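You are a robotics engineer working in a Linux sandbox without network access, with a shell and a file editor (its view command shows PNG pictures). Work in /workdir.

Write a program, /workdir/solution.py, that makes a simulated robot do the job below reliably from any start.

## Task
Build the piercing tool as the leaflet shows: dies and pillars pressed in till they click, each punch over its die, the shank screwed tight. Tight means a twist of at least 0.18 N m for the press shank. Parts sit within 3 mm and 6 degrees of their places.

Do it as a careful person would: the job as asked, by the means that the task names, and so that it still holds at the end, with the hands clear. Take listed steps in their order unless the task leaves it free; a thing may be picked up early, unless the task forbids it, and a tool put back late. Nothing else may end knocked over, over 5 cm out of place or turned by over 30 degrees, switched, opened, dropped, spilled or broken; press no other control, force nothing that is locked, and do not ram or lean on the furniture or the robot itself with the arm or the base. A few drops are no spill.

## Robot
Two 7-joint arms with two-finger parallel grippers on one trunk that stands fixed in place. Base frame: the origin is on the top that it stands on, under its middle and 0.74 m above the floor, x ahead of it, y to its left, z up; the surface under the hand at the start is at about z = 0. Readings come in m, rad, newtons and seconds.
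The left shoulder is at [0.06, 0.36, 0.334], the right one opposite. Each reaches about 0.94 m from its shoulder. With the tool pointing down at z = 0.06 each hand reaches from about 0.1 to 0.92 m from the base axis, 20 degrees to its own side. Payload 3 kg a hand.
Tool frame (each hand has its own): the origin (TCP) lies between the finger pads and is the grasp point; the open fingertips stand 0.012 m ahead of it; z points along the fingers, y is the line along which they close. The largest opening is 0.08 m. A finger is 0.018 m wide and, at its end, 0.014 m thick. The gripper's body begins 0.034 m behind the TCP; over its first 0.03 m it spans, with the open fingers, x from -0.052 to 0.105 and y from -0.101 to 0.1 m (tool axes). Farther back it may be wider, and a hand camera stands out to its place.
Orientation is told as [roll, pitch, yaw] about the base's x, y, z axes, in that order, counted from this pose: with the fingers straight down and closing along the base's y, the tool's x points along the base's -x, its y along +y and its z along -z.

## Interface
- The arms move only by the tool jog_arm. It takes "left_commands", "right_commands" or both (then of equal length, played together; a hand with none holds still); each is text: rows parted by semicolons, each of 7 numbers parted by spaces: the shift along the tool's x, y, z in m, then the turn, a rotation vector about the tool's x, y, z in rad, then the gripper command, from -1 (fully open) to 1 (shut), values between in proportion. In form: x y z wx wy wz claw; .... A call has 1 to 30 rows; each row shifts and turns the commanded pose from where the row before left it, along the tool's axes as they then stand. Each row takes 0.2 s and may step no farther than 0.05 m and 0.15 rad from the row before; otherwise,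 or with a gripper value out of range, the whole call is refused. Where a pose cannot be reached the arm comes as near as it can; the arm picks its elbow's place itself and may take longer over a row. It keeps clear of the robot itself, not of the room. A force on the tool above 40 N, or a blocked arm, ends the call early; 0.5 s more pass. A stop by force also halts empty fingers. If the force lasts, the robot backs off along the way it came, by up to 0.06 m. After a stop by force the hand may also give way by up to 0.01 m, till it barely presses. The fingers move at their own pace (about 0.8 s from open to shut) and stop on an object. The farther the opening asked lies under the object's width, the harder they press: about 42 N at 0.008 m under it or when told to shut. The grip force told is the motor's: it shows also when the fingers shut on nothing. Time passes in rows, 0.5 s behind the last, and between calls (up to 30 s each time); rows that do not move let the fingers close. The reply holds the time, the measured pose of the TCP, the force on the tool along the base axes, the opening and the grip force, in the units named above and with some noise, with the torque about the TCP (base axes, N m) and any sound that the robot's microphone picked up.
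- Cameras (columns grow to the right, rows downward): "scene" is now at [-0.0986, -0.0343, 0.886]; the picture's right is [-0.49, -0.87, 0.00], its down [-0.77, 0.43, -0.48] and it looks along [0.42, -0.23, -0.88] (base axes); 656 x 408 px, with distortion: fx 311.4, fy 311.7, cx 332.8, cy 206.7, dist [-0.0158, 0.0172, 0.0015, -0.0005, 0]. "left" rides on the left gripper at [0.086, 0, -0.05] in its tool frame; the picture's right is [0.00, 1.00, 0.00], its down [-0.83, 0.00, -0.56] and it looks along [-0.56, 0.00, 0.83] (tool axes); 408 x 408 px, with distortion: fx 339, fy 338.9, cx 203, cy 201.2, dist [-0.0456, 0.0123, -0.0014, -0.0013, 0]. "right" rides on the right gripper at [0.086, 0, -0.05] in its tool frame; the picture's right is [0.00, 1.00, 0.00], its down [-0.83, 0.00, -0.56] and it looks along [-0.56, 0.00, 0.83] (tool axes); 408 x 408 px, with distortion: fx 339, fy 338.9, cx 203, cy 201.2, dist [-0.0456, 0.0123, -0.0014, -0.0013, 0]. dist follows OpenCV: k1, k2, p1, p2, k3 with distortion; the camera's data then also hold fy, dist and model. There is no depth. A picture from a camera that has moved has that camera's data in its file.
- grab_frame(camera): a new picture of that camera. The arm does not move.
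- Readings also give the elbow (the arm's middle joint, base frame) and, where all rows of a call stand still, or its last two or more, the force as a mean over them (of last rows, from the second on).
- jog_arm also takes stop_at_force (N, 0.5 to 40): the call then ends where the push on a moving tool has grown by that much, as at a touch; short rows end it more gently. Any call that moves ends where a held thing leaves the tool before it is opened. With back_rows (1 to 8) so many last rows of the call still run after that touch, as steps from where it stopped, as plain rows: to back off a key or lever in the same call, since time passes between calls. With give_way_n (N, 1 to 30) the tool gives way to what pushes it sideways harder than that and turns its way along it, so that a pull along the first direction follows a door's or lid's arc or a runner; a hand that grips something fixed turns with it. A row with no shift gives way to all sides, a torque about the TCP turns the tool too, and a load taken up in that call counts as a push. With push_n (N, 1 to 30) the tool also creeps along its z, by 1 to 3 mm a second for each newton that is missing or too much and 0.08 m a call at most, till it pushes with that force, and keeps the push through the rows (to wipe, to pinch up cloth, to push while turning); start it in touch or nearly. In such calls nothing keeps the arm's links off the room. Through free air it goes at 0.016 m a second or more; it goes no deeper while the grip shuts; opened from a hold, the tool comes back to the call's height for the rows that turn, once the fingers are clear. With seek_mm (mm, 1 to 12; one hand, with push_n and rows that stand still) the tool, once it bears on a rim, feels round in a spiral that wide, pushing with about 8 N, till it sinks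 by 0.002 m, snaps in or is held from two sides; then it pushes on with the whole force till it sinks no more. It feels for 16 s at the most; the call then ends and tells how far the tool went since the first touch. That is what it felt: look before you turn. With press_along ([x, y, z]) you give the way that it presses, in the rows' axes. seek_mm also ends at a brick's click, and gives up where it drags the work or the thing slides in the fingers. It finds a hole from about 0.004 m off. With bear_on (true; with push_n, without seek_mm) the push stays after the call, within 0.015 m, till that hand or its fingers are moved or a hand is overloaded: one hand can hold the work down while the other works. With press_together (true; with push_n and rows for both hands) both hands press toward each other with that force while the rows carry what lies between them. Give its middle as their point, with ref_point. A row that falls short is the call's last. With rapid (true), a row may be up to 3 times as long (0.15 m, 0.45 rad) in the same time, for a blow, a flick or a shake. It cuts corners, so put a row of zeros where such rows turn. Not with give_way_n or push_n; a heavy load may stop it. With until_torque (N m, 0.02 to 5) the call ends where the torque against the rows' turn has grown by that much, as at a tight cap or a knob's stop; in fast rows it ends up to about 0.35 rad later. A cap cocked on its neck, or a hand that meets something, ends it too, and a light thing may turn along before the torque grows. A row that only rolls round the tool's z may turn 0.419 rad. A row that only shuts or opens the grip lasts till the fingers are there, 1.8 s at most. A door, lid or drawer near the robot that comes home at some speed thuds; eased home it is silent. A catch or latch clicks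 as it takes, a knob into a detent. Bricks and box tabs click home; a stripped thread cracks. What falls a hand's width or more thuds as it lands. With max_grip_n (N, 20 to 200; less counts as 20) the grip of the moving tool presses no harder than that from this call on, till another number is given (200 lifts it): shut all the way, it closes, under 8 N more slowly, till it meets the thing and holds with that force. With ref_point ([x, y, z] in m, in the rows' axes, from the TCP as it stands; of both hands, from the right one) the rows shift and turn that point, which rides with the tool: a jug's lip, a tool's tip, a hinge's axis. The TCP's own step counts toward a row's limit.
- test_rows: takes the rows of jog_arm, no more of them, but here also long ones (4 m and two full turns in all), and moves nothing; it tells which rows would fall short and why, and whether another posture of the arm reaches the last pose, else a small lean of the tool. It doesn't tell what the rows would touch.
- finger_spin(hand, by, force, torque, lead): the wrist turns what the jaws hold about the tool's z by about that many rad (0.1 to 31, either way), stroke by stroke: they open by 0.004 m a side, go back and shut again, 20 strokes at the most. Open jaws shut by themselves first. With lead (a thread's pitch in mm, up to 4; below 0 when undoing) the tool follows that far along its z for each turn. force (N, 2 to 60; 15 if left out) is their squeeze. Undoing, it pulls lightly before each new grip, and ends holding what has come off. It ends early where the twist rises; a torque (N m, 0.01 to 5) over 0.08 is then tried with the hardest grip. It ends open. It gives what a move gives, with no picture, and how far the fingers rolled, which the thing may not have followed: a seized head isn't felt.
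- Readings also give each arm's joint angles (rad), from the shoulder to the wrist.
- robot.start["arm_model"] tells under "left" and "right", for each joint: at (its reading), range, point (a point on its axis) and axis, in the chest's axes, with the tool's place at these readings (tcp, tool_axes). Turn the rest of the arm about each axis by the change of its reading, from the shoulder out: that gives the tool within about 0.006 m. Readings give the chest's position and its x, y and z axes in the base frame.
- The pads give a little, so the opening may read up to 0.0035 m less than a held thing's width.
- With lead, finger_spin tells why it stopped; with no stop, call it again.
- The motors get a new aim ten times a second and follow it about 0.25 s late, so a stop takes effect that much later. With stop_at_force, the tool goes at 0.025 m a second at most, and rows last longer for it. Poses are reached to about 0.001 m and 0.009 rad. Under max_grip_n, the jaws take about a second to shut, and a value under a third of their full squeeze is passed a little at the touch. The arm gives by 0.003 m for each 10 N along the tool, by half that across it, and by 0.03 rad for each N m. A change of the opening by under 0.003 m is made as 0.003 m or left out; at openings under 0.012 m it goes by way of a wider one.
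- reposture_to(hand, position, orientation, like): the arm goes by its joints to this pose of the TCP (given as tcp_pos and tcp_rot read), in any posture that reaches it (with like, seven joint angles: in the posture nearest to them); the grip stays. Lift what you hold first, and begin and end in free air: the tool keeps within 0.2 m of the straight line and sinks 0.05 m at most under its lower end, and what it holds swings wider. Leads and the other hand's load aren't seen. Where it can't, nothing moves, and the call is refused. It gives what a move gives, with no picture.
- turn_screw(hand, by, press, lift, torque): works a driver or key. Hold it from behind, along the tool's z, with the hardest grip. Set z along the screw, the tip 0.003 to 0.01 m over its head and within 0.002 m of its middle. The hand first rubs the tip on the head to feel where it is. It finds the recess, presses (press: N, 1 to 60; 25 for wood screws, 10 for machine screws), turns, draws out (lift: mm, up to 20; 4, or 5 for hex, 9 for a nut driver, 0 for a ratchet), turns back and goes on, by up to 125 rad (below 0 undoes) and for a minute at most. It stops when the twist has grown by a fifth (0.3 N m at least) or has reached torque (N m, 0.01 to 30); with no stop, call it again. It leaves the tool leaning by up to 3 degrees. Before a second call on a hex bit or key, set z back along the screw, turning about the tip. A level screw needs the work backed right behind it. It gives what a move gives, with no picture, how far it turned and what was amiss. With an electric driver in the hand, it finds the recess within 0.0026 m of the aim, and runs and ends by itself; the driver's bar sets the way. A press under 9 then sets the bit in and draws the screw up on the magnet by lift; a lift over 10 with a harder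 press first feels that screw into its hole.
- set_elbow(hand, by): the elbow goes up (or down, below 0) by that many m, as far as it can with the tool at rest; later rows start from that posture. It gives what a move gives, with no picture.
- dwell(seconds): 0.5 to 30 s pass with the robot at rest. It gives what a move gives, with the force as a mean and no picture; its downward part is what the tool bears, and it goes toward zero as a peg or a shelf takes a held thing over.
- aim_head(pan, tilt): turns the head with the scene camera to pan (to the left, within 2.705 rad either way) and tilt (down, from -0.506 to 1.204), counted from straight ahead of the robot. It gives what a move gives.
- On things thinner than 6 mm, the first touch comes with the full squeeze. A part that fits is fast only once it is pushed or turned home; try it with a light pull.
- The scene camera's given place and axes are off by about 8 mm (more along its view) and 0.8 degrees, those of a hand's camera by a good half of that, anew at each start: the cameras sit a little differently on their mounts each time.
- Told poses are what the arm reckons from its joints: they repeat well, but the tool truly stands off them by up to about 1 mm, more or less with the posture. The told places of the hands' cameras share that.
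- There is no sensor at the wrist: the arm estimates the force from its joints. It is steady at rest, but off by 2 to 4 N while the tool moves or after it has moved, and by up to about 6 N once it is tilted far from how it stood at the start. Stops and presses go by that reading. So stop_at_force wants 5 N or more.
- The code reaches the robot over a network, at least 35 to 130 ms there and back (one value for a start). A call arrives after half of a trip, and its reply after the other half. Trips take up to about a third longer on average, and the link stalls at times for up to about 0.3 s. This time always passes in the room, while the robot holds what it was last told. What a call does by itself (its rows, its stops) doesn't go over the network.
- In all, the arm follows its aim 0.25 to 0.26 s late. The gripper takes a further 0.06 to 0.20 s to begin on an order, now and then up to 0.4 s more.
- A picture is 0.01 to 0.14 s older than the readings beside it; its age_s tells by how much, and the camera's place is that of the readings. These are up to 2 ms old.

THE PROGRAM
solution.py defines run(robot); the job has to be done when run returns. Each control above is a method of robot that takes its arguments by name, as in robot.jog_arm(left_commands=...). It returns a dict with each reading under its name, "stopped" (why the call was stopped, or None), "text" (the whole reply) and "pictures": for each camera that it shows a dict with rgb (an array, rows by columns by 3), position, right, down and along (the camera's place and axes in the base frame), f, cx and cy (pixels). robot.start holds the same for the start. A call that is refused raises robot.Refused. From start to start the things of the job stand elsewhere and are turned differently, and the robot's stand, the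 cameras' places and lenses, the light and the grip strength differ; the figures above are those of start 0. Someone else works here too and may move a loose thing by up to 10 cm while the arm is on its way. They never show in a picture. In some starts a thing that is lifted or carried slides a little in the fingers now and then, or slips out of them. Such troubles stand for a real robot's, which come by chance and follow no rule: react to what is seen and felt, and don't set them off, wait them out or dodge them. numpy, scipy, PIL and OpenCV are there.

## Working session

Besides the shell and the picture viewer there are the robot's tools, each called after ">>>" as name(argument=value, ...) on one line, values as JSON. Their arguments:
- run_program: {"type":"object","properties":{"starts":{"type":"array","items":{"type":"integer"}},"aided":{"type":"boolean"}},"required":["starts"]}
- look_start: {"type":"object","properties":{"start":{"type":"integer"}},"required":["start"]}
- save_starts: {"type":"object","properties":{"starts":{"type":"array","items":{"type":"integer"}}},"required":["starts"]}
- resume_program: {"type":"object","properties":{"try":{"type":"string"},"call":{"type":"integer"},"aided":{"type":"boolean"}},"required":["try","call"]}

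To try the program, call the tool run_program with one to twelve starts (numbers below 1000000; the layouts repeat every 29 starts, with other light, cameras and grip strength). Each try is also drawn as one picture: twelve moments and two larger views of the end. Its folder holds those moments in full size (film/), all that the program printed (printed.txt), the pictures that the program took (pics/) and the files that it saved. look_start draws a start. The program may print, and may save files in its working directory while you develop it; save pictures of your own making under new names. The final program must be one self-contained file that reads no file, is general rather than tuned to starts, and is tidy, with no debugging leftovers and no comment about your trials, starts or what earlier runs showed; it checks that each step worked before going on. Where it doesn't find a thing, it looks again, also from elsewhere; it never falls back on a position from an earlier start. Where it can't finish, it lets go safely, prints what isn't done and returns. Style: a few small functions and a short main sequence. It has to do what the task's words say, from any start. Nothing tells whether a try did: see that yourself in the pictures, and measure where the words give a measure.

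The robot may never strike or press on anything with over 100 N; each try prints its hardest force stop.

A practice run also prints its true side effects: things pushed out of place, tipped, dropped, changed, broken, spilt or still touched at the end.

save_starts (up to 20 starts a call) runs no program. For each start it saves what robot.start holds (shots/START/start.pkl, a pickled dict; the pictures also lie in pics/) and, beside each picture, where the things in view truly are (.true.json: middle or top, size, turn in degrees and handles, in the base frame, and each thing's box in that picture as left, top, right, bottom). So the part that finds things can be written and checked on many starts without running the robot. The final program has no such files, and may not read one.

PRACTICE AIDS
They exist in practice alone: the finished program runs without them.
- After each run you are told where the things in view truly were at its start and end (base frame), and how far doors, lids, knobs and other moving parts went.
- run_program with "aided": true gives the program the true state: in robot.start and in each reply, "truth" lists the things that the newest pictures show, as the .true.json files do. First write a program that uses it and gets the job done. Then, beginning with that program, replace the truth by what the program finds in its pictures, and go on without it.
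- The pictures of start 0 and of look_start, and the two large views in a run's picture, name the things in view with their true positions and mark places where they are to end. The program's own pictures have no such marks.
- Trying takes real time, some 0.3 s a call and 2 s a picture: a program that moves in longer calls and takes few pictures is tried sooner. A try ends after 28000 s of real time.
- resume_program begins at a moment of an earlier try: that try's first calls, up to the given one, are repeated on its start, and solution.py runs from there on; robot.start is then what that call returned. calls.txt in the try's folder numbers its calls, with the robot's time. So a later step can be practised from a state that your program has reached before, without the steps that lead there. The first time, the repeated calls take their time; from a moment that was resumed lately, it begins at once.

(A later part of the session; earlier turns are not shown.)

```bash
cd /workdir; ls; wc -l src/*.py; cat src/50_planning.py
```

```text
dev
pics
runs
shots
solution.py
src
start0
tmp
  222 src/10_shapes.py
  228 src/20_vision.py
  140 src/25_finding.py
  165 src/30_arm.py
  160 src/40_rig.py
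  197 src/50_planning.py
  187 src/60_looking.py
  235 src/70_handling.py
  133 src/80_job.py
 1667 total
# ---------------------------------------------------------------- choosing grips

GRIPS = {  # the TCP's height over a part's foot (mm)
    "large die": 20, "small die": 20, "pillar": 84, "collar": 14.5, "stripper": 14, "spring": 23,
    "punch plate": 30, "large punch": 63, "small punch": 63, "shank": 21}
SLANTS = (0, 0.25, -0.25, 0.5, -0.5, 0.75, 1)  # above 0, the camera's side of the hand is up


@dataclass(order=True)
class Reach:
    """A way for an arm to come straight down to a tool pose from a posture above it."""
    cost: float = np.inf
    arm: Arm = field(default=None, compare=False)
    tool: np.ndarray = field(default=None, compare=False)
    posture: np.ndarray = field(default=None, compare=False)


@dataclass(order=True)
class Carry:
    """A way to take a part, with the tool at grip in the part's frame, and to put it elsewhere."""
    cost: float = np.inf
    part: Thing = field(default=None, compare=False)
    grip: np.ndarray = field(default=None, compare=False)
    take: Reach = None
    put: Reach = None

    @property
    def goal(self):
        return self.put.tool @ inv(self.grip)


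def above(tool, hang):
    """The pose over a tool pose at which something that hangs so far under the TCP can travel."""
    return raised(tool, max(0.025, TRAVEL_FLOOR + 0.025 + hang - tool[2, 3]))


def crowding(arm, tools, things, opening, hang):
    """The cost of each tool pose for lack of room for the hand, the fingers and the camera's sight."""
    places, axes = tools[:, None, :3, 3] + np.outer([0, 0.015, 0.03], UP), tools[:, None, :3, :3]
    sight = np.c_[np.linspace(arm.camera[:3, 3], [0.025, 0, 0.6 * hang], 8), np.zeros(8)]
    hand, fingers, sight = (placed(balls, places, axes) for balls in (LINK_BALLS[6], finger_balls(opening), sight))
    return (3 * lack(np.minimum(gap_to_things(hand, things), lowest(hand)).min(1), 0.001, 0.012)
            + 3 * lack(np.minimum(gap_to_things(fingers, things), lowest(fingers) + 0.001).min(1), 0.001, 0.004)
            + (gap_to_things(sight, things)[:, 2] < 0.008))


def repeats(rig, arm, tools):
    """The cost of each tool pose for having been tried before in this step."""
    return sum(4 * (norm((tools - reach.tool)[:, :3] * [1, 1, 1, 20], axis=(1, 2)) < 0.7)
               for reach in rig.tried if reach.arm is arm) + np.zeros(len(tools))


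def best_reach(rig, arm, options, things, opening, hang=0.015, limit=np.inf, start=None):
    """The cheapest of the options (cost, tool pose) under a limit."""
    costs, tools = (np.array(column) for column in zip(*options))
    slants, best = np.arccos(np.clip(-tools[:, 2, 2], -1, 1)), Reach()
    costs = costs + 2.5 * slants + crowding(arm, tools, things, opening, hang) + repeats(rig, arm, tools)
    for i in np.argsort(costs):
        if costs[i] < min(best.cost - 0.1, limit):
            cost, posture = rig.stance(arm, [above(tools[i], hang), tools[i]], start)
            best = min(best, Reach(costs[i] + cost, arm, tools[i], posture))
    return best


def turned(kind, pose):
    """A thing's pose, and all those that look the same."""
    thing = Thing(kind, pose)
    ends = [pose, thing.reversed][:1 + (thing.lying and len(thing.shape.solids) == 1)]
    return [end @ pose_of(axes=rot_z(turn)) for end in ends for turn in (TURNS if thing.shape.round else [0])]


def grip_at(aside, height, turn, slant):
    """The tool's pose in a part's frame, with the TCP at a height and set back so far from the part's axis (mm)."""
    return pose_of(axes=rot_z(turn)) @ pose_of((aside * np.sign(slant) * MM, 0, height * MM), rot_y(slant) @ DOWN)


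def grips(part, slants=SLANTS):
    turns = {"stripper": TURNS[::12], "punch plate": TURNS[::2]}.get(part.kind, [0])
    return [grip_at(0, GRIPS[part.kind] + 6 * abs(slant), turn, slant) for slant in slants for turn in turns]


def relay_grips(part):
    """Lists of grips for moving a part that stands; one hard by an arm's base goes ever nearer the pads' corners."""
    height = min(GRIPS[part.kind] + 6, part.shape.height / MM + 1)
    return [grips(part)] + [[grip_at(aside, height + higher, 0, slant) for slant in (-0.53, -0.6, -0.7, 1, 1.15)]
                            for aside, higher in ((5, 0), (9, 0), (13.5, 4)) if part.shape.round]


def lying_grips(part):
    """Lists of grips for a part that has fallen over: as it is to stand, near either end, and by both ends."""
    def grip(height, slant):
        return grip_at(15 - apply(rest, UP * height * MM)[2] / MM, height, 0, slant)

    rest, length = resting(part.kind, TOPPLED[part.kind][1]), part.shape.height / MM
    ways = [[grip(height, slant) for slant in (0.6, 0.82, 1.07, 1.32, 1.57, 1.82, 2.07, -0.7, -0.9)]
            for height in [TOPPLED[part.kind][0]] + [20] * (length > 50) + [80] * (length > 90)]
    return ways + [[grip(length / 2, np.pi / 2) @ pose_of(axes=rot_z(turn)) for turn in TURNS[6::12]]]


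def span(part, grip):
    """The width between the pads in a grip."""
    solid = min(part.shape.solids, key=lambda solid: max(solid[5] - grip[2, 3], grip[2, 3] - solid[6]))
    return part.shape.height if abs(grip[2, 1]) > 0.7 else 2 * solid[2]


def plan_take(rig, arm, part, grip, things, limit=np.inf):
    options, opening = [(0, pose @ grip) for pose in turned(part.kind, part.pose)], span(part, grip) + 0.014
    return best_reach(rig, arm, options, things, opening, GRIPS[part.kind] * MM, limit) if opening < 0.08 else Reach()


def awkwardness(rig, part, things):
    """The cost of the best plain grip on a part among these things."""
    cost = np.inf
    for grip, arm in product(grips(part), rig.arms):
        cost = min(cost, plan_take(rig, arm, part, grip, things, cost).cost)
    return cost


def plan_carry(rig, part, goals, ways, limit=np.inf):
    """The best way, under a limit, to take a part by one of the grips to one of the goals (cost, pose)."""
    best, hang, things = Carry(), GRIPS[part.kind] * MM, rig.around(part)
    for grip, arm in product(ways, rig.arms):
        take = plan_take(rig, arm, part, grip, things, limit)
        if take.cost < limit:
            puts = [(extra, pose @ grip) for extra, goal in goals for pose in turned(part.kind, goal)]
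            put = best_reach(rig, arm, puts, things, span(part, grip) + 0.008, hang, limit - take.cost, take.posture)
            if take.cost + put.cost < limit:
                best = Carry(limit := take.cost + put.cost, part, grip, take, put)
    return best


def clearance(rig, part, pose):
    """How far a part at that pose would stand from everything else."""
    return min(thing.distance(apply(pose, rims(part.kind)[::5, :3])).min() for thing in rig.around(part))


def free_spots(rig, part, lying=False, arm=None):
    """Costs and poses for putting a part down in the open, near the shoe and in an arm's reach; the best first."""
    spots, places = [], np.mgrid[0.16:0.62:0.04, -0.52:0.53:0.04, :1].reshape(3, -1).T
    rest = resting(part.kind, TOPPLED[part.kind][1]) if lying else np.eye(4)
    for place, turn in product(places, TURNS[::3] if Thing(part.kind, rest).headed else [0]):
        if 0.1 < (way := norm(place - rig.built[0].place)) < 0.35 and (not arm or norm(place - arm.shoulder) < 0.75):
            pose = pose_of(place, rot_z(turn)) @ rest
            spots.append((4 * lack(clearance(rig, part, pose), 0.015, 0.09) + 2 * way, pose))
    return [spot for spot in sorted(spots, key=lambda spot: spot[0]) if spot[0] < np.inf]


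def plan_relay(rig, part, goals, slants, limit=np.inf):
    """The best way, under a limit, to take a part to a spot from which it can go on to one of the goals."""
    spots, bare = [], rig.without(part)
    for cost, pose in free_spots(rig, part)[:40:2]:
        twin = Thing(part.kind, pose)
        if len(spots) < 4 and (onward := plan_carry(bare, twin, goals, grips(twin, slants), limit).cost) < np.inf:
            spots.append((cost + onward, pose))
    if part.lying:
        places = free_spots(rig, part, True)[:24:2]
        choices = [(spots, lying_grips(part)[0])] + [(places, ways) for ways in lying_grips(part)]
    else:
        choices = [(spots, ways) for ways in relay_grips(part)]
    for places, ways in choices:
        if places and ((best := plan_carry(rig, part, places, ways, limit)).part or limit < np.inf):
            return best
    return Carry()


def plan_touch(rig, part, opening=0, offsets=(0,)):
    """The best reach for setting the fingertips on a part's top, at one of these offsets from its middle."""
    along = part.pose[:3, 2 * part.lying] * [1, 1, 0]
    options = [(5.5 * abs(slant) + 40 * abs(offset),
                pose_of([*part.middle[:2], part.top] + along * offset, rot_z(turn) @ rot_y(slant) @ DOWN)
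                @ pose_of((0.006 * np.sign(slant), 0, -0.012))) for offset, turn, slant in product(offsets, TURNS, SLANTS)]
    reach = min((best_reach(rig, arm, options, rig.around(part), opening) for arm in rig.arms),
                key=lambda reach: reach.cost + (2 * norm(reach.arm.pose[:3, 3] - part.place) if reach.arm else 0))
    if reach.arm is None:
        raise Trouble(f"no hand reaches the top of the {part.kind}")
    return reach


def plan_drag(rig, part, reach):
    """The shift that takes a part, under the fingertips, to where it is best gripped."""
    def cost(shift):
        twin, tool = Thing(part.kind, pose_of(shift) @ part.pose), pose_of(shift) @ reach.tool
        gap = min(clearance(rig, part, pose_of(shift * share) @ part.pose) for share in (0.4, 0.7, 1))
        hand = crowding(reach.arm, np.array([tool]), things, 0, 0.015)[0]
        if gap < min(0.008, clearance(rig, part, part.pose) + 0.002) or hand + rig.stance(reach.arm, [reach.tool, tool])[0] == np.inf:
            return np.inf
        base = min(norm((arm.shoulder - twin.place)[:2]) for arm in rig.arms)
        return hand + lack(gap, -0.01, 0.04) + min(awkwardness(rig, twin, things), 20) - 20 * base

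    things = rig.around(part)
    shifts = [rot_z(turn)[:, 0] * length for turn in TURNS for length in (0.05, 0.1)]
    costs = [cost(shift) for shift in shifts]
    if min(costs) == np.inf:
        raise Trouble(f"the {part.kind} is hemmed in")
    return shifts[np.argmin(costs)]
```

```bash
cd /workdir; cat src/00*.py src/10_shapes.py src/20_vision.py
```

```text
"""Builds the piercing tool in the leaflet's order, finding every part with the hand cameras.

Lengths are in metres, but for the shape tables (mm). A pose is a 4 x 4 matrix in the base frame.
"""
from contextlib import suppress
from copy import copy
from dataclasses import dataclass, field
from functools import cache, cached_property
from itertools import product

import cv2
import numpy as np
from scipy.sparse.csgraph import dijkstra
from scipy.spatial.distance import cdist
from scipy.spatial.transform import Rotation

MM = 0.001
UP = np.array([0.0, 0.0, 1.0])
DOWN = np.diag([-1.0, 1.0, -1.0])
TURNS = np.arange(24) * np.pi / 12
SIGHT_STEPS = np.r_[np.geomspace(0.5, 25, 18), 30:200:5] * MM


class Trouble(Exception):
    """A step did not work."""


class Refusal(Trouble):
    """The robot would not make a move."""


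# ---------------------------------------------------------------- poses

def rot_z(angle):
    c, s, o = np.cos(angle), np.sin(angle), np.zeros(np.shape(angle))
    return np.stack([c, -s, o, s, c, o, o, o, o + 1], -1).reshape(o.shape + (3, 3))


def rot_y(angle):
    c, s, o = np.cos(angle), np.sin(angle), np.zeros(np.shape(angle))
    return np.stack([c, o, s, o, o + 1, o, -s, o, c], -1).reshape(o.shape + (3, 3))


def pose_of(place=(0, 0, 0), axes=np.eye(3)):
    pose = np.eye(4)
    pose[:3, :3], pose[:3, 3] = axes, place
    return pose


def nudge(six):
    """The pose of a shift and a rotation vector."""
    return pose_of(six[:3], Rotation.from_rotvec(six[3:]).as_matrix())


def raised(pose, height):
    return pose_of(UP * height) @ pose


def apply(pose, points):
    return np.asarray(points) @ pose[:3, :3].T + pose[:3, 3]


def unit(vectors):
    return vectors / (np.linalg.norm(vectors, axis=-1, keepdims=True) + 1e-12)


inv, norm = np.linalg.inv, np.linalg.norm


# ---------------------------------------------------------------- shapes

def block(length, width, foot, top, corner=5, x=0, bevel=1):
    return np.array([x, length / 2, width / 2, corner, bevel, foot, top]) * MM


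def rod(diameter, foot, top, bevel=1, x=0):
    return block(diameter, diameter, foot, top, diameter / 2, x, bevel)


@dataclass
class Shape:
    """Upright blocks and rods. The first has the colour, and the holes (x, diameter), which go through or not."""
    colour: str
    solids: list
    holes: tuple = ()
    lead_in: float = 1
    through: bool = True
    berth: float = 0  # how far off the robot keeps by itself (m)
    smooth: tuple = (0, 0)  # the heights between which it shows no edge

    @property
    def height(self):
        return max(solid[6] for solid in self.solids)

    @property
    def width(self):
        return 2 * self.solids[0][2]

    @property
    def round(self):
        return self.solids[0][1] == self.solids[0][3]


SHAPES = {
    "shoe": Shape("grey", [block(150, 84, 0, 20)], ((-52, 16.25), (-16, 24.3), (16, 18.3), (52, 16.25)), 1, False),
    "holder": Shape("green", [block(208, 56, 0, 24)], ((-78, 18), (-26, 18), (26, 16), (78, 10)), 0.7, False),
    "stripper": Shape("grey", [block(134, 40, 0, 10)], ((-52, 16.6), (-16, 14.6), (16, 8.6), (52, 16.6))),
    "punch plate": Shape("orange", [block(138, 50, 0, 16), rod(8, 15, 36)],
                         ((-52, 16.4), (-16, 14.2), (16, 8.2), (52, 16.4))),
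    "large die": Shape("grey", [rod(24, 0, 19)], ((0, 14.4),), 0),
    "small die": Shape("grey", [rod(18, 0, 19)], ((0, 8.4),), 0),
    "pillar": Shape("grey", [rod(16, 0, 89.7), rod(11, 94, 94, 0)], smooth=(80, 93)),
    "collar": Shape("gold", [rod(26, 0, 12)], ((0, 16.7),)),
    "spring": Shape("blue", [rod(26, 0, 28, 0)], ((0, 16.7),)),
    "large punch": Shape("gold", [rod(20, 52, 62, 0.6), rod(14, 0, 52, 0)]),
    "small punch": Shape("gold", [rod(16, 52, 62, 0.6), rod(8, 0, 52, 0)]),
    "shank": Shape("grey", [rod(50, 0, 6, 0.6), rod(25, 5, 23), rod(25, 25, 36, 2)]),
    "leaflet": Shape("grey", [block(420, 297, -4, 0)]),
    "far side": Shape("grey", [block(1200, 1200, 0, 270), block(140, 420, 0, 2, x=-670)]),
    "arm base": Shape("grey", [rod(140, 0, 140), block(130, 130, 0, 100, 30, -60), block(150, 190, 0, 30, 30, -80)],
                      berth=0.031),
    "flange": Shape("grey", [block(180, 192, 0, 18, 20, -65)]),
    "mast foot": Shape("grey", [rod(100, 0, 100), block(180, 50, 85, 125, 10, -12)]),
    "mast": Shape("grey", [block(50, 40, 0, 900)]),
}


@dataclass(eq=False)
class Thing:
    kind: str
    pose: np.ndarray

    @property
    def shape(self):
        return SHAPES[self.kind]

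    @property
    def place(self):
        return self.pose[:3, 3]

    @property
    def middle(self):
        return apply(self.pose, UP * self.shape.height / 2)

    @property
    def top(self):
        return apply(self.pose, rims(self.kind)[:, :3])[:, 2].max()

    @property
    def reversed(self):
        """The pose with the ends changed over."""
        return self.pose @ pose_of(UP * self.shape.height, DOWN)

    @property
    def lying(self):
        return abs(self.pose[2, 2]) < 0.9

    @property
    def headed(self):
        """Whether a turn about the vertical shows."""
        return self.lying or not self.shape.round

    def distance(self, points, hollow=False):
        """Signed distance of points from the thing's surface, with its holes open if hollow."""
        x, y, z = np.moveaxis(apply(inv(self.pose), points), -1, 0)
        nearest = np.inf
        for centre, half_x, half_y, corner, bevel, foot, top in self.shape.solids:
            flat = corner_distance(abs(x - centre) - half_x + corner, abs(y) - half_y + corner) - corner
            for hole_x, diameter in self.shape.holes if hollow else ():
                flat = np.maximum(flat, diameter / 2 * MM - np.hypot(x - hole_x * MM, y))
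            tall = np.maximum(foot - z, z - top)
            nearest = np.minimum(nearest, np.maximum(corner_distance(flat, tall), (flat + tall + bevel) / np.sqrt(2)))
        return nearest


def corner_distance(a, b):
    return np.hypot(np.maximum(a, 0), np.maximum(b, 0)) + np.minimum(np.maximum(a, b), 0)


def rim(solid, z, inset=0):
    """Points round a solid at one height, and the rim's direction at each."""
    centre, (half_x, half_y, corner) = solid[0], solid[1:4] - inset
    if half_x == corner:
        turn = rot_z(np.arange(36) * np.pi / 18)
        return turn[:, :, 0] * corner + [centre, 0, z], turn[:, :, 1]
    xs, ys = np.linspace(-1, 1, 24) * (half_x - corner), np.linspace(-1, 1, 12) * (half_y - corner)
    points = [(x, s * half_y, z) for x in xs for s in (1, -1)] + [(s * half_x, y, z) for y in ys for s in (1, -1)]
    return np.array(points) + [centre, 0, 0], np.repeat(np.eye(3)[:2], [48, 24], axis=0)


@cache
def rims(kind):
    """Points and directions of a kind's edges; a bevel has two."""
    shape, found = SHAPES[kind], []
    walls = [(solid, 1, (1, -1)) for solid in shape.solids]
    walls += [(np.r_[rod(size, 0, 0, shape.lead_in, x)[:5], shape.solids[0][5:]], -1, (1, -1)[:1 + shape.through])
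              for x, size in shape.holes]
    for solid, inward, ends in walls:
        bevel = solid[4]
        for end, drop in product(ends, {0, bevel}):
            found.append(np.hstack(rim(solid, solid[5 + (end > 0)] - end * drop, inward * (bevel - drop))))
    found = np.unique(np.vstack(found), axis=0)
    return found[(found[:, 2] <= shape.smooth[0] * MM) | (found[:, 2] >= shape.smooth[1] * MM)]


def edges(thing, eye, others=()):
    """Points and directions (in the thing's frame) of the edges that can be seen from eye."""
    local_eye, found = apply(inv(thing.pose), eye), [rims(thing.kind)]
    for centre, radius, _, corner, _, foot, top in thing.shape.solids:
        x, y = local_eye[0] - centre, local_eye[1]
        if radius == corner and np.hypot(x, y) > 1.5 * radius:
            for side, z in product((1, -1), np.arange(foot + 2 * MM, top - MM, max(2 * MM, (top - foot) / 18))):
                across = np.arctan2(y, x) + side * np.arccos(radius / np.hypot(x, y))
                found.append([centre + radius * np.cos(across), radius * np.sin(across), z, *UP])
    found = np.vstack(found)
    world = apply(thing.pose, found[:, :3])
    sight = world[:, None] + unit(eye - world)[:, None] * SIGHT_STEPS[:, None]
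    near = [each for each in others if each is not thing and each.distance(sight[::8, ::4]).min() < 0.025]
    seen = np.all([each.distance(sight, hollow=True).min(1) > -0.02 * MM for each in (thing, *near)], axis=0)
    return found[seen, :3], found[seen, 3:]


# ---------------------------------------------------------------- pictures and edge fitting

class View:
    """A hand camera's picture, with the tool's pose at that moment."""

    def __init__(self, picture, arm):
        self.mount, self.tool, self.opening = arm.mount, arm.pose, arm.opening
        axes = camera_axes(picture)
        self.told = pose_of(arm.pose[:3, 3] - axes @ inv(arm.camera)[:3, 3], axes)
        self.lens = np.array([[picture["f"], 0, picture["cx"]],
                              [0, picture.get("fy", picture["f"]), picture["cy"]], [0, 0, 1]])
        self.dist = np.array(picture.get("dist", np.zeros(5)), float)
        self.image = cv2.GaussianBlur(np.asarray(picture["rgb"], np.float32), (0, 0), 0.7)

    @property
    def pose(self):
        return self.told @ nudge(self.mount)

    @property
    def eye(self):
        return self.pose[:3, 3]

    @cached_property
    def free(self):
        """1 where the fingers do not hide the picture."""
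        mask = np.ones(self.image.shape[:2], np.float32)
        finger = np.array([(x, y + self.opening / 2, z) for x in (-0.01, 0.01)
                           for y, z in ((0.001, 0.013), (0.017, 0.013), (0.03, -0.03), (0.001, -0.03))])
        for side in (1, -1):
            corners = self.project(apply(self.tool, finger * [1, side, 1])).round().astype(np.int32)
            cv2.fillConvexPoly(mask, cv2.convexHull(corners), 0)
        return mask

    def project(self, points):
        local = apply(inv(self.pose), points)
        straight = local[..., :2] / np.maximum(local[..., 2:], 0.01)
        x, y = np.moveaxis(straight.clip(-1.2, 1.2), -1, 0)
        (k1, k2, p1, p2, k3), r = self.dist, x * x + y * y
        gain = r * (k1 + r * (k2 + r * k3))
        bend = np.stack([x * gain + 2 * p1 * x * y + p2 * (r + 2 * x * x),
                         y * gain + 2 * p2 * x * y + p1 * (r + 2 * y * y)], -1)
        return (straight + bend) * np.diag(self.lens)[:2] + self.lens[:2, 2]

    def ground(self, pixels, z):
        """Where the pixels' rays meet the level z."""
        flat = cv2.undistortPoints(np.array(pixels, float).reshape(-1, 1, 2), self.lens, self.dist)[:, 0]
        rays = np.c_[flat, np.ones(len(flat))] @ self.pose[:3, :3].T
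        return self.eye + rays * (z - self.eye[2]) / np.minimum(rays[:, 2:], -0.01)

    def at(self, mask, points):
        """A mask's values at the points; 0 outside the picture and behind the fingers."""
        return sample(mask * self.free, self.project(points), cv2.BORDER_CONSTANT)

    @cached_property
    def colours(self):
        """A mask for each colour, judged against the wood's tint so that the light does not matter."""
        red, light, blue = np.moveaxis(np.log(cv2.GaussianBlur(self.image, (0, 0), 0.7) + 4), -1, 0)
        red, blue = red - light, blue - light
        woody = (abs(red - 0.22) < 0.22) & (abs(blue + 0.38) < 0.24)
        red, light, blue = (each - np.median(each[woody] if woody.any() else each) for each in (red, light, blue))
        grey = (abs(blue - 0.34) < 0.21) & (red > -0.4)
        return {"gold": (blue < -0.25) & (red < 0.3), "orange": red > 0.35, "green": (red < -0.35) & (blue < 0.2),
                "blue": blue > 0.55, "grey": grey, "white": grey & (light > 0), "wood": np.hypot(red, blue) < 0.12}


def camera_axes(picture):
    return Rotation.from_matrix(np.c_[picture["right"], picture["down"], picture["along"]]).as_matrix()


def sample(image, pixels, border=cv2.BORDER_REPLICATE):
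    grid = pixels.astype(np.float32).reshape(len(pixels), -1, 2)
    values = cv2.remap(image, grid, None, cv2.INTER_LINEAR, borderMode=border)
    return values.reshape(pixels.shape[:-1] + image.shape[2:])


def plain(colours):
    """The contrast from which an edge between such colours is plain: less in the shade."""
    return 4 + 0.2 * colours.mean(-1)


def shown_edges(view, thing, others):
    """The edge points (in the thing's frame) that the view shows, and their normals in the picture."""
    if abs(view.project(thing.middle) - view.lens[:2, 2]).max() < 2 * view.lens[0, 2]:
        points, directions = edges(thing, view.eye, others)
        if len(points):
            shown = view.at(1, apply(thing.pose, points)) > 0.99
            ends = view.project(apply(thing.pose, [points[shown], (points + 0.1 * MM * directions)[shown]]))
            return points[shown], unit(ends[1] - ends[0])[:, ::-1] * [1, -1]
    return np.zeros((0, 3)), np.zeros((0, 2))


def in_view(view, things, others):
    return sum(len(shown_edges(view, thing, others)[0]) for thing in things) > 50


def match_edges(view, thing, reach, others):
    """Seeks each edge of the thing up to reach pixels to its sides.

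    Returns the edge points, the pixels found, the edges' normals and their contrast; None if few show.
    """
    points, normals = shown_edges(view, thing, others)
    if len(points) < 8:
        return None
    pixels, along = view.project(apply(thing.pose, points)), normals[:, ::-1] * [1, -1]
    steps = np.arange(-reach - 1, reach + 1.01, 0.25)
    line = pixels[:, None] + steps[:, None] * normals[:, None]
    profile = np.mean([sample(view.image, line + k * along[:, None]) for k in (-1, 0, 1)], axis=0)
    slope, steps = norm(profile[:, 6:] - profile[:, :-6], axis=-1), steps[4:-4]
    before, here, after = slope[:, :-2], slope[:, 1:-1], slope[:, 2:]
    peaks = here * ((here >= before) & (here > after))
    best = np.arange(len(points)), np.argmax(peaks * np.exp(-(steps / reach) ** 2), axis=1)
    fraction = (after[best] - before[best]) / np.maximum(2 * (2 * here[best] - before[best] - after[best]), 1e-3)
    offsets = steps[best[1]] + 0.25 * np.clip(fraction, -1, 1)
    return points, pixels + offsets[:, None] * normals, normals, np.minimum(peaks[best] / plain(profile.mean(1)), 1) ** 2


def misfit(view, points, match):
    """How many pixels the points lie beside the edges found for them."""
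    return ((view.project(points) - match[1]) * match[2]).sum(-1)


def support(views, things, others=()):
    """The share of the things' edges, by their length in the pictures, that the views bear out."""
    borne = shown = 0
    for view, thing in product(views, things):
        if match := match_edges(view, thing, 3, others):
            points = apply(thing.pose, match[0])
            pixels, errors = view.project(points), misfit(view, points, match)
            weights = 1 / np.maximum(1 - cdist(pixels, pixels) / 2.5, 0).sum(1)
            borne, shown = borne + (weights * match[3]) @ np.exp(-(errors / 1.4) ** 2), shown + weights.sum()
    return borne / max(shown, 15)


class Body:
    """Things that move as one. play is how far they may well be off, along and about the frame's axes."""

    def __init__(self, things, play=None, frame=None):
        self.things, self.frame = things, pose_of(things[0].middle) if frame is None else frame
        self.play = np.array([0.006, 0.006, 0, 0, 0, 0.15 * things[0].headed] if play is None else play)
        self.within, self.shift = [inv(self.frame) @ thing.pose for thing in things], np.zeros(6)

    def move(self, shift):
        self.shift[:] = shift
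        for thing, within in zip(self.things, self.within):
            thing.pose = self.frame @ nudge(shift) @ within


def evolve(tries, score, jitters):
    """The best of many tries, bred on over a few ever finer rounds."""
    dice = np.random.default_rng(0)
    for number, jitter in enumerate([*jitters, 0]):
        best = tries[np.argsort(-score(tries, number))[:40]]
        tries = np.vstack([best, np.repeat(best, 15, axis=0) + dice.normal(0, 1, (600, best.shape[1])) * jitter])
    return tries[0]


def seek(view, body, others=()):
    """Moves the body, within its play, to where the view shows most of its edges."""
    def score(tries, number):
        moved = points @ Rotation.from_rotvec(-tries[:, 3:]).as_matrix() + tries[:, None, :3]
        pixels, across = view.project(apply(body.frame, moved)), normals * (4, 3, 2, 1)[number]
        one, other = sample(view.image, pixels + across), sample(view.image, pixels - across)
        return np.tanh(norm(one - other, axis=-1) / plain((one + other) / 2) / 1.2).mean(1) - 0.004 * ((tries / (body.play + 1e-9)) ** 2).sum(1)

    shown = [shown_edges(view, thing, others) for thing in body.things]
    points = np.vstack([apply(within, each[0]) for within, each in zip(body.within, shown)])
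    normals = np.vstack([each[1] for each in shown])
    if len(points) >= 8:
        tries = np.random.default_rng(0).normal(0, 1, (2000, 6)) * np.linspace(0, 1.6, 2000)[:, None] * body.play
        body.move(evolve(tries, score, np.outer([0.2, 0.1, 0.04], body.play)))


def leverage(frame, points, slopes):
    """How shifts along and turns about a frame's axes change the misfits."""
    return np.c_[slopes @ frame[:3, :3], np.cross(points - frame[:3, 3], slopes) @ frame[:3, :3]]


def improve(matches, bodies, mounts, scale):
    """One robust least-squares step on the bodies and the cameras' mounts. Misfits over scale pixels count little."""
    play = np.array([body.play for body in bodies] + [[0.005] * 3 + [0.008] * 3] * len(mounts))
    values = np.array([body.shift for body in bodies] + list(mounts))
    stiffness, pull = np.eye(play.size), (values / (play + 1e-9)).ravel()
    for i, view, thing, match in matches:
        points = apply(thing.pose, match[0])
        errors = misfit(view, points + 1e-5 * np.eye(4)[:, None, :3], match)
        slopes, levers = (errors[:3] - errors[3]).T / 1e-5, np.zeros((len(points), *play.shape))
        levers[:, i] = leverage(bodies[i].frame, points, slopes)
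        for j in (j for j, mount in enumerate(mounts) if mount is view.mount):
            levers[:, len(bodies) + j] = -leverage(view.pose, points, slopes)
        levers = (levers * play).reshape(len(points), -1)
        weighed = levers.T * match[3] / (1 + (errors[3] / scale) ** 2)
        stiffness, pull = stiffness + weighed @ levers, pull + weighed @ errors[3]
    values -= np.linalg.solve(stiffness, pull).reshape(play.shape) * play
    for body, shift in zip(bodies, values):
        body.move(shift)
    for mount, shift in zip(mounts, values[len(bodies):]):
        mount[:] = shift


def align(views, bodies, others=(), reaches=(5, 3, 2), mounts=()):
    """Moves the bodies, and mends the cameras' mounts, till the edges lie on those in the views."""
    for reach in reaches:
        matches = [(i, view, thing, match) for i, body in enumerate(bodies) for thing in body.things for view in views
                   if (match := match_edges(view, thing, reach, others))]
        for _ in range(3):
            improve(matches, bodies, mounts, reach / 3)


def spot(view, body, others=()):
    """Finds a body near where it is thought to be, and tells how well it shows there."""
    seek(view, body, others)
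    align([view], [body], others, (3, 2))
    return support([view], body.things, others)


def calibrate(views, things, others):
    """Finds how the cameras truly sit on the hands, from things that several views show."""
    mounts, matches = list({id(view.mount): view.mount for view in views}.values()), []
    for view, (i, thing) in product(views, enumerate(things)):
        twin, rest = Thing(thing.kind, thing.pose), [each for each in others if each is not thing]
        if spot(view, Body([twin], [0.01, 0.01, 0.004, 0, 0, 0.03]), rest) > 0.4:
            matches.append((i, view, thing, match_edges(view, twin, 2, rest)))
    bodies = [Body([thing]) for thing in things]
    for scale in (30, 15, 8, 4, 2):
        improve(matches, bodies, mounts, scale)
    align(views, bodies, others, (4, 2), mounts)

cat: 'src/00*.py': No such file or directory
```

```bash
cd /workdir; cat src/25_finding.py src/30_arm.py
```

```text
# ---------------------------------------------------------------- finding things

SEEN = 0.33  # the support at which a thing counts as being there
SHELVES = ("holder", "shoe", "stripper")  # what a part may come to lie on
TOPPLED = {  # how far from its foot a part that has fallen over is gripped (mm), and the tilts at which it may rest
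    "large die": (23, 1.571), "small die": (23, 1.571, 0.75), "pillar": (60, 1.571), "spring": (25, 1.571),
    "large punch": (60, 1.513), "small punch": (60, 1.494)}


def find_leaflet(views):
    """The sheet that leans back from the robot, and the ground behind it, where other people's things lie."""
    def score(tries, _):
        points = sheet @ rot_z(-tries[:, 2]) + tries[:, None] * [1, 1, 0]
        return sum(view.at(view.colours["white"] - 3.0 * view.colours["wood"], points).sum(1) for view in views)

    lean = nudge([0, 0, 0.133, 1.06, 0, 0])
    sheet = apply(lean, np.mgrid[-0.2:0.201:0.05, -0.14:0.141:0.056, :1].reshape(3, -1).T)
    tries = np.random.default_rng(0).uniform([0.2, -0.5, -2.8], [0.9, 0.5, -0.35], (5000, 3))
    x, y, heading = evolve(tries, score, np.outer([0.03, 0.02, 0.01, 0.005, 0.002], [1, 1, 4]))
    foot = pose_of((x, y, 0), rot_z(heading))
    return [Thing("leaflet", foot @ lean), Thing("far side", foot @ pose_of((0, 0.69, 0), rot_z(np.pi / 2)))]


def blobs(view, colour, known):
    """The convex outlines of a colour's patches, away from the known things."""
    taken = [cover(view, outline(view, thing, 3), 7) for thing in known if thing.shape.colour == colour]
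    mask = (view.colours[colour] * view.free * (sum(taken) == 0)).astype(np.uint8)
    mask = cv2.morphologyEx(mask, cv2.MORPH_CLOSE, np.ones((3, 3)))
    outlines = cv2.findContours(mask, cv2.RETR_EXTERNAL, cv2.CHAIN_APPROX_SIMPLE)[0]
    return [cv2.convexHull(each).astype(np.float32) for each in outlines if cv2.contourArea(each) > 20]


@cache
def hull_points(kind, solids):
    return np.vstack([rim(solid, z)[0] for solid in SHAPES[kind].solids[:solids]
                      for z in np.linspace(*solid[5:], 2 + int((solid[6] - solid[5]) / 0.05))])


def outline(view, thing, solids=1):
    """The convex outline of the thing's coloured solid, or of more of them, as far as it is ahead of the camera."""
    points = apply(thing.pose, hull_points(thing.kind, solids))
    pixels = view.project(points[apply(inv(view.pose), points)[:, 2] > 0.01])
    return cv2.convexHull(pixels.astype(np.float32)) if len(pixels) else np.full((1, 1, 2), -99, np.float32)


def cover(view, outline, spread=1):
    """The mask of what lies within an outline, drawn with a pen so many pixels wide."""
    mask = cv2.fillConvexPoly(np.zeros(view.image.shape[:2], np.uint8), outline.round().astype(np.int32), 1)
    return cv2.dilate(mask, np.ones((spread, spread)))


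def overlap(a, b):
    shared = cv2.intersectConvexConvex(a, b)[0]
    return shared / (cv2.contourArea(a) + cv2.contourArea(b) - shared)


def resting(kind, tilt):
    """The pose of a thing that rests on the top at a tilt, with its coloured solid over the origin."""
    axes, centre = rot_y(tilt), SHAPES[kind].solids[0][5:].mean()
    return pose_of((-axes[0, 2] * centre, 0, -(rims(kind)[:, :3] @ axes[2]).min()), axes)


def guesses(view, kind, rest, known=()):
    """Ways for a thing to rest like this, somewhere, so that it explains a patch of its colour."""
    shape, found = SHAPES[kind], []
    height = apply(rest, UP * shape.solids[0][5:].mean())[2]
    for blob in blobs(view, shape.colour, known):
        centre, sides, angle = cv2.minAreaRect(view.ground(blob, height)[:, :2].astype(np.float32))
        turns = TURNS if Thing(kind, rest).lying else [0] if shape.round else [0, np.pi]
        heading = np.radians(angle + 90 * (sides[1] > sides[0]))
        things = [Thing(kind, pose_of((*centre, 0), rot_z(heading + turn)) @ rest) for turn in turns]
        things = [thing for thing in things if overlap(outline(view, thing), blob) > 0.45]
        found += things if len(things) < 4 else sorted(things, key=lambda thing: -support([view], [thing]))[:4]
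    return found


def tumbled(thing):
    """The thing as it is and, as a short one looks much alike whichever way it lies, in the other ways."""
    level = apply(thing.pose, rims(thing.kind)[:, :3])[:, 2].min()
    rests = [np.eye(4)] + [pose_of(axes=rot_z(turn)) @ resting(thing.kind, tilt)
                           for tilt in TOPPLED[thing.kind][1:] for turn in TURNS[::3]]
    return [copy(thing)] + [Thing(thing.kind, pose_of([*thing.middle[:2], level]) @ rest)
                            for rest in rests if thing.shape.height < 0.03]


def likeness(views, thing, others):
    """How well the thing's edges show in the views and its colour just fills its outline, from 0 to 1."""
    hits = shown = 0
    for view in views:
        patch, colour = outline(view, thing), view.colours[thing.shape.colour] * view.free
        hits += (cover(view, patch) * colour).sum()
        shown += np.maximum(cover(view, patch) * view.free, cover(view, patch, 7) * colour).sum()
    return support(views, [thing], others) * min(hits / (shown + 1) / 0.6, 1)


def level_under(thing, known):
    """The height of what lies under a thing's middle: a plate, or else the top."""
    return max([0] + [each.top for each in known if each.kind in SHELVES
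                      and each.distance([*thing.middle[:2], each.middle[2]]) < 0])


def find(views, kinds, known, fallen=False):
    """All things of these kinds that the views show besides the known ones, the surest first."""
    found, rests = [], [(kind, np.eye(4)) for kind in kinds if fallen or kind != "pillar"]
    rests += [(kind, resting(kind, tilt)) for kind in kinds if fallen for tilt in TOPPLED.get(kind, ())[1:]]
    levels = [0] + [each.top for each in known if fallen and each.kind in SHELVES]
    for view, (kind, rest), level in product(views, rests, levels):
        for thing in guesses(view, kind, raised(rest, level), known):
            if apart(view, thing, known) and level_under(thing, known) == level:
                align([view], [Body([thing])], known, (8, 4, 2))
                if likeness([view], thing, known) > 0.3 and not any(alike(thing, each[1]) for each in found):
                    align(views, [Body([thing])], known, (6, 3))
                    found.append((likeness(views, thing, known), thing, view))
    chosen = []
    for score, thing, view in sorted(found, key=lambda each: -each[0]):
        if score > SEEN and apart(view, thing, chosen):
            chosen.append(thing)
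    return chosen


def unrest(view, pose):
    """How much a lying pillar's sheen changes along it just inside its foot: little, unless that is the tapered end."""
    x, y, _ = apply(inv(pose), view.eye)
    arc = rot_z(np.arctan2(y, x) + np.linspace(-0.8, 0.8, 24))[..., 0] * SHAPES["pillar"].width / 2
    strip = sample(view.image, view.project(apply(pose, arc + np.arange(2.5, 10, 0.33)[:, None, None] * UP * MM)))
    return np.median(norm(strip[4:] - strip[:-4], axis=-1).mean(1))


def apart(view, thing, others):
    """Whether the thing stands in plain sight, and its patch in the view is none of the others'."""
    patch, sight = outline(view, thing), np.linspace(thing.middle, view.eye, 100)
    return all(each.distance(sight).min() > 0.003 and
               (each.shape.colour != thing.shape.colour or overlap(outline(view, each), patch) < 0.3) for each in others)


def alike(a, b):
    axis = 2 if a.shape.round else 0
    return a.kind == b.kind and norm(a.place - b.place) < 0.006 and a.pose[:3, axis] @ b.pose[:3, axis] > 0.9


# ---------------------------------------------------------------- arms

UPPER_ARM, FOREARM, WRIST = np.array([[0.0825, 0, 0.316], [-0.0825, 0, 0.384], [-0.088, 0, 0.207]])
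TUCKED = np.array([-0.5, 0, 2.2, 0, 1.3])  # joints 2 to 6 with the hand drawn in and up
LINK_BALLS = [np.array(balls) * MM for balls in (  # x, y, z, radius; from the shoulder out
    [(0, -75, 0, 60), (0, -30, 0, 60), (0, -30, -60, 58), (0, 0, -120, 58), (0, 0, -170, 58)],
    [(0, 30, 0, 60), (0, 75, 0, 60), (0, 30, 60, 58), (0, 0, 120, 58), (0, 0, 170, 58)],
    [(0, 0, 216, 58), (20, 10, 260, 55), (80, 60, 316, 55), (80, 20, 316, 55)],
    [(0, -20, 0, 55), (0, -60, 0, 55), (-80, 0, 60, 55), (-80, 0, 100, 58)],
    [(0, 0, -220, 58), (0, 45, -170, 50), (0, 80, -100, 35), (0, 75, 0, 55), (0, 40, 0, 55)],
    [(0, 0, 0, 50), (-88, 0, -35, 50), (-88, 0, 10, 50)],
    [(0, 0, -135, 46), (0, 65, -122, 24), (0, -65, -122, 24), (88, 0, -62, 19), (60, 0, -78, 12)]
    + [(0, y, -54, 20) for y in range(-82, 83, 20)] + [(0, y, -82, 29) for y in range(-75, 76, 30)]
    + [(-39, y, z, 15) for y in (-6, 6) for z in (-58, -73)])]


def finger_balls(opening):
    profile = [(3, 7, 5, 7), (-3, 7, 5, 7), (3, 7, -4, 7), (-3, 7, -4, 7), (0, 13, -16, 11), (0, 18, -29, 11)]
    return np.array([(x, s * (y + opening / 2 / MM), z, r) for x, y, z, r in profile for s in (1, -1)]) * MM


def placed(balls, place, axes):
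    """Balls given in some frames, told in the base frame."""
    centres = balls[:, :3] @ np.swapaxes(axes, -1, -2) + place[..., None, :]
    return np.concatenate([centres, np.broadcast_to(balls[:, 3:], centres.shape[:-1] + (1,))], -1)


def gap_to_things(balls, things):
    gaps = [(thing.distance(balls[..., :3]) - balls[..., 3]).min(-1) - thing.shape.berth for thing in things]
    return np.min(gaps + [np.ones(balls.shape[:-2])], axis=0)


def lowest(balls):
    return (balls[..., 2] - balls[..., 3]).min(-1)


def gap_between(a, b):
    offset = a[..., :, None, :3] - b[..., None, :, :3]
    return (np.sqrt(np.einsum("...i,...i", offset, offset)) - a[..., :, None, 3] - b[..., None, :, 3]).min((-1, -2))


class Arm:
    """One arm's geometry and its readings."""

    def __init__(self, name, start):
        model = start["arm_model"][name]
        self.name, self.claw, self.mount, self.tuned = name, -1.0, np.zeros(6), False
        self.shoulder = np.add(start["chest position"], model["point"][0])
        self.limits = np.array(model["range"])
        self.signs = np.where(np.arange(7) % 2, 1, np.sign(model["axis"][0][2]))
        self.read(start)
        picture = start["pictures"][name]
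        self.camera = inv(self.pose) @ pose_of(picture["position"], camera_axes(picture))
        self.aim = self.pose  # the commanded pose, which the rows of a move start from
        self.load = None  # the thing in the fingers, with its pose in the tool's frame

    def read(self, reply):
        axes = Rotation.from_euler("xyz", reply[f"{self.name}_tcp_rot"]).as_matrix() @ DOWN
        self.pose = pose_of(reply[f"{self.name}_tcp_pos"], axes)
        self.joints = np.array(reply[f"{self.name}_joint angles"])
        self.force = np.array(reply[f"{self.name}_force"])
        self.opening = reply[f"{self.name}_gripper_width"]

    def links(self, joints):
        """Place and axes of each link; the last is the tool's frame."""
        angles, axes = np.asarray(joints) * self.signs, [np.eye(3)]
        for i in range(7):
            axes.append(axes[-1] @ (rot_y if i % 2 else rot_z)(angles[..., i]))
        elbow = self.shoulder + axes[3] @ UPPER_ARM
        wrist = elbow + axes[4] @ FOREARM
        return list(zip([self.shoulder] * 3 + [elbow, wrist, wrist, wrist + axes[6] @ WRIST], axes[1:]))

    def balls(self, joints):
        return [placed(balls, *link) for balls, link in zip(LINK_BALLS, self.links(joints))]

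    def tip_balls(self):
        """The fingers and what they hold, in the tool's frame."""
        points = apply(self.load.pose, rims(self.load.kind)[::11, :3]) if self.load else np.zeros((0, 3))
        return np.vstack([finger_balls(self.opening), np.c_[points, np.zeros(len(points))]])

    def postures(self, pose):
        """Joint angles for a tool pose, four for each step of the last joint; NaN where there are none."""
        q7 = np.arange(*self.limits[6], 0.06) * self.signs[6]
        axes6 = pose[:3, :3] @ rot_z(-q7)
        reach = pose[:3, 3] - axes6 @ WRIST - self.shoulder
        straight = np.arctan2(*UPPER_ARM[::2]) - np.arctan2(*FOREARM[::2])
        cosine = ((reach ** 2).sum(1) - norm(UPPER_ARM) ** 2 - norm(FOREARM) ** 2) / 2 / norm(UPPER_ARM) / norm(FOREARM)
        found = []
        with np.errstate(invalid="ignore"):
            q4 = straight + np.arccos(cosine)
            in4, in6 = rot_y(-q4) @ UPPER_ARM + FOREARM, np.einsum("nji,nj->ni", axes6, reach)
            swing = np.arccos(in4[:, 2] / np.hypot(in6[:, 0], in6[:, 2]))
        for flip in (1, -1):
            q6 = (flip * swing - np.arctan2(in6[:, 0], in6[:, 2]) + 2) % (2 * np.pi) - 2
            in5 = np.einsum("nij,nj->ni", rot_y(q6), in6) * in4[:, :1]
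            q5 = np.arctan2(-in5[:, 1], in5[:, 0])
            axes3 = axes6 @ rot_y(-q6) @ rot_z(-q5) @ rot_y(-q4)
            for s in (1, -1):
                found.append(np.c_[np.arctan2(s * axes3[:, 1, 2], s * axes3[:, 0, 2]),
                                   s * np.arccos(np.clip(axes3[:, 2, 2], -1, 1)),
                                   np.arctan2(s * axes3[:, 2, 1], -s * axes3[:, 2, 0]), q4, q5, q6, q7])
        return np.vstack(found) * self.signs

    def slack(self, joints):
        """How far the nearest joint is from its end, or the elbow from straight."""
        ends = np.minimum(joints - self.limits[:, 0], self.limits[:, 1] - joints).min(-1)
        return np.minimum(ends, joints[..., 3] - 0.55)

    def room(self, joints, things, other_balls):
        """The least distance of the arm from the things, the other arm, itself and the top."""
        balls = self.balls(joints)
        outer = np.concatenate(balls[2:], -2)
        apart = cdist(outer[..., :3].reshape(-1, 3), other_balls[:, :3]) - other_balls[:, 3]
        apart = (apart.min(1).reshape(outer.shape[:-1]) - outer[..., 3]).min(-1)
        itself = gap_between(np.concatenate([balls[4][..., 3:, :], *balls[5:]], -2), np.concatenate(balls[:2], -2))
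        return np.min([gap_to_things(outer, things), apart - 0.022, itself, lowest(np.concatenate(balls[2:6], -2))], axis=0)

    def parked(self, away_from):
        """A raised posture that turns the arm's back on a place."""
        x, y = (self.shoulder - away_from)[:2]
        side = np.sign(self.shoulder[1])
        heading = side * np.clip(np.arctan2(side * y, x) % (2 * np.pi), 1.0, 2.7) if y * side > -abs(x) else side * 1.6
        return np.array([heading, -0.1, 0, 1.7, 0, np.pi - 1.6, 0]) * self.signs


def find_path(start, goal, room, limits):
    """Joint waypoints between which room() is ample, but for near the ends; None if there is no way."""
    def spare(joints):
        return room(joints) - np.minimum(0.035, (at_ends + 0.04 * cdist(joints, nodes[:2])).min(1))

    def free(a, b):
        return spare(np.linspace(a, b, int(abs(a - b).max() / 0.03) + 2)).min() >= 0

    dice, nodes, legs = np.random.default_rng(0), np.array([start, goal]), {}
    at_ends = room(nodes) - 0.006
    for spread in (0, 0.04, 0.08, 0.15, 0.3, 0.3, 0.5, 0.5, 0.8, 0.8, 1.2):
        extra = start + dice.uniform(-0.2, 1.2, (200, 1)).clip(0, 1) * (goal - start)
        extra[:, 1:6] += dice.uniform(0, min(2 * spread, 1), (200, 1)) * (TUCKED - extra[:, 1:6])
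        extra = np.clip(extra + dice.normal(0, spread, (200, 7)), limits[:, 0] + 0.03, limits[:, 1] - 0.03)
        nodes = np.vstack([nodes, extra[spare(extra) > 0.003][:40 * bool(spread)]])
        cost = cdist(nodes, nodes) ** 1.3 + 0.5
        for _ in range(80):
            for a, b in (leg for leg in legs if not legs[leg]):
                cost[a, b] = cost[b, a] = np.inf
            before, route = dijkstra(cost, indices=1, return_predecessors=True)[1], [0]
            while before[route[-1]] >= 0:
                route.append(before[route[-1]])
            if route[-1] != 1:
                break
            legs.update({(a, b): free(nodes[a], nodes[b]) for a, b in zip(route, route[1:]) if (a, b) not in legs})
            if all(legs[leg] for leg in zip(route, route[1:])):
                return tighten(nodes[route], free)
    return None


def tighten(path, free):
    """Draws the inner waypoints towards the straight way, as far as the legs stay free."""
    for share, i, joints in product((0.5, 0.4, 0.3), range(1, len(path) - 1), (np.ones(7), *np.eye(7))):
        line = np.linspace(path[i - 1], path[i + 1], 12)
        trial = path[i] + share * joints * (line[norm(line - path[i], axis=1).argmin()] - path[i])
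        if abs(trial - path[i]).max() > 0.03 and free(path[i - 1], trial) and free(trial, path[i + 1]):
            path[i] = trial
    return path
```

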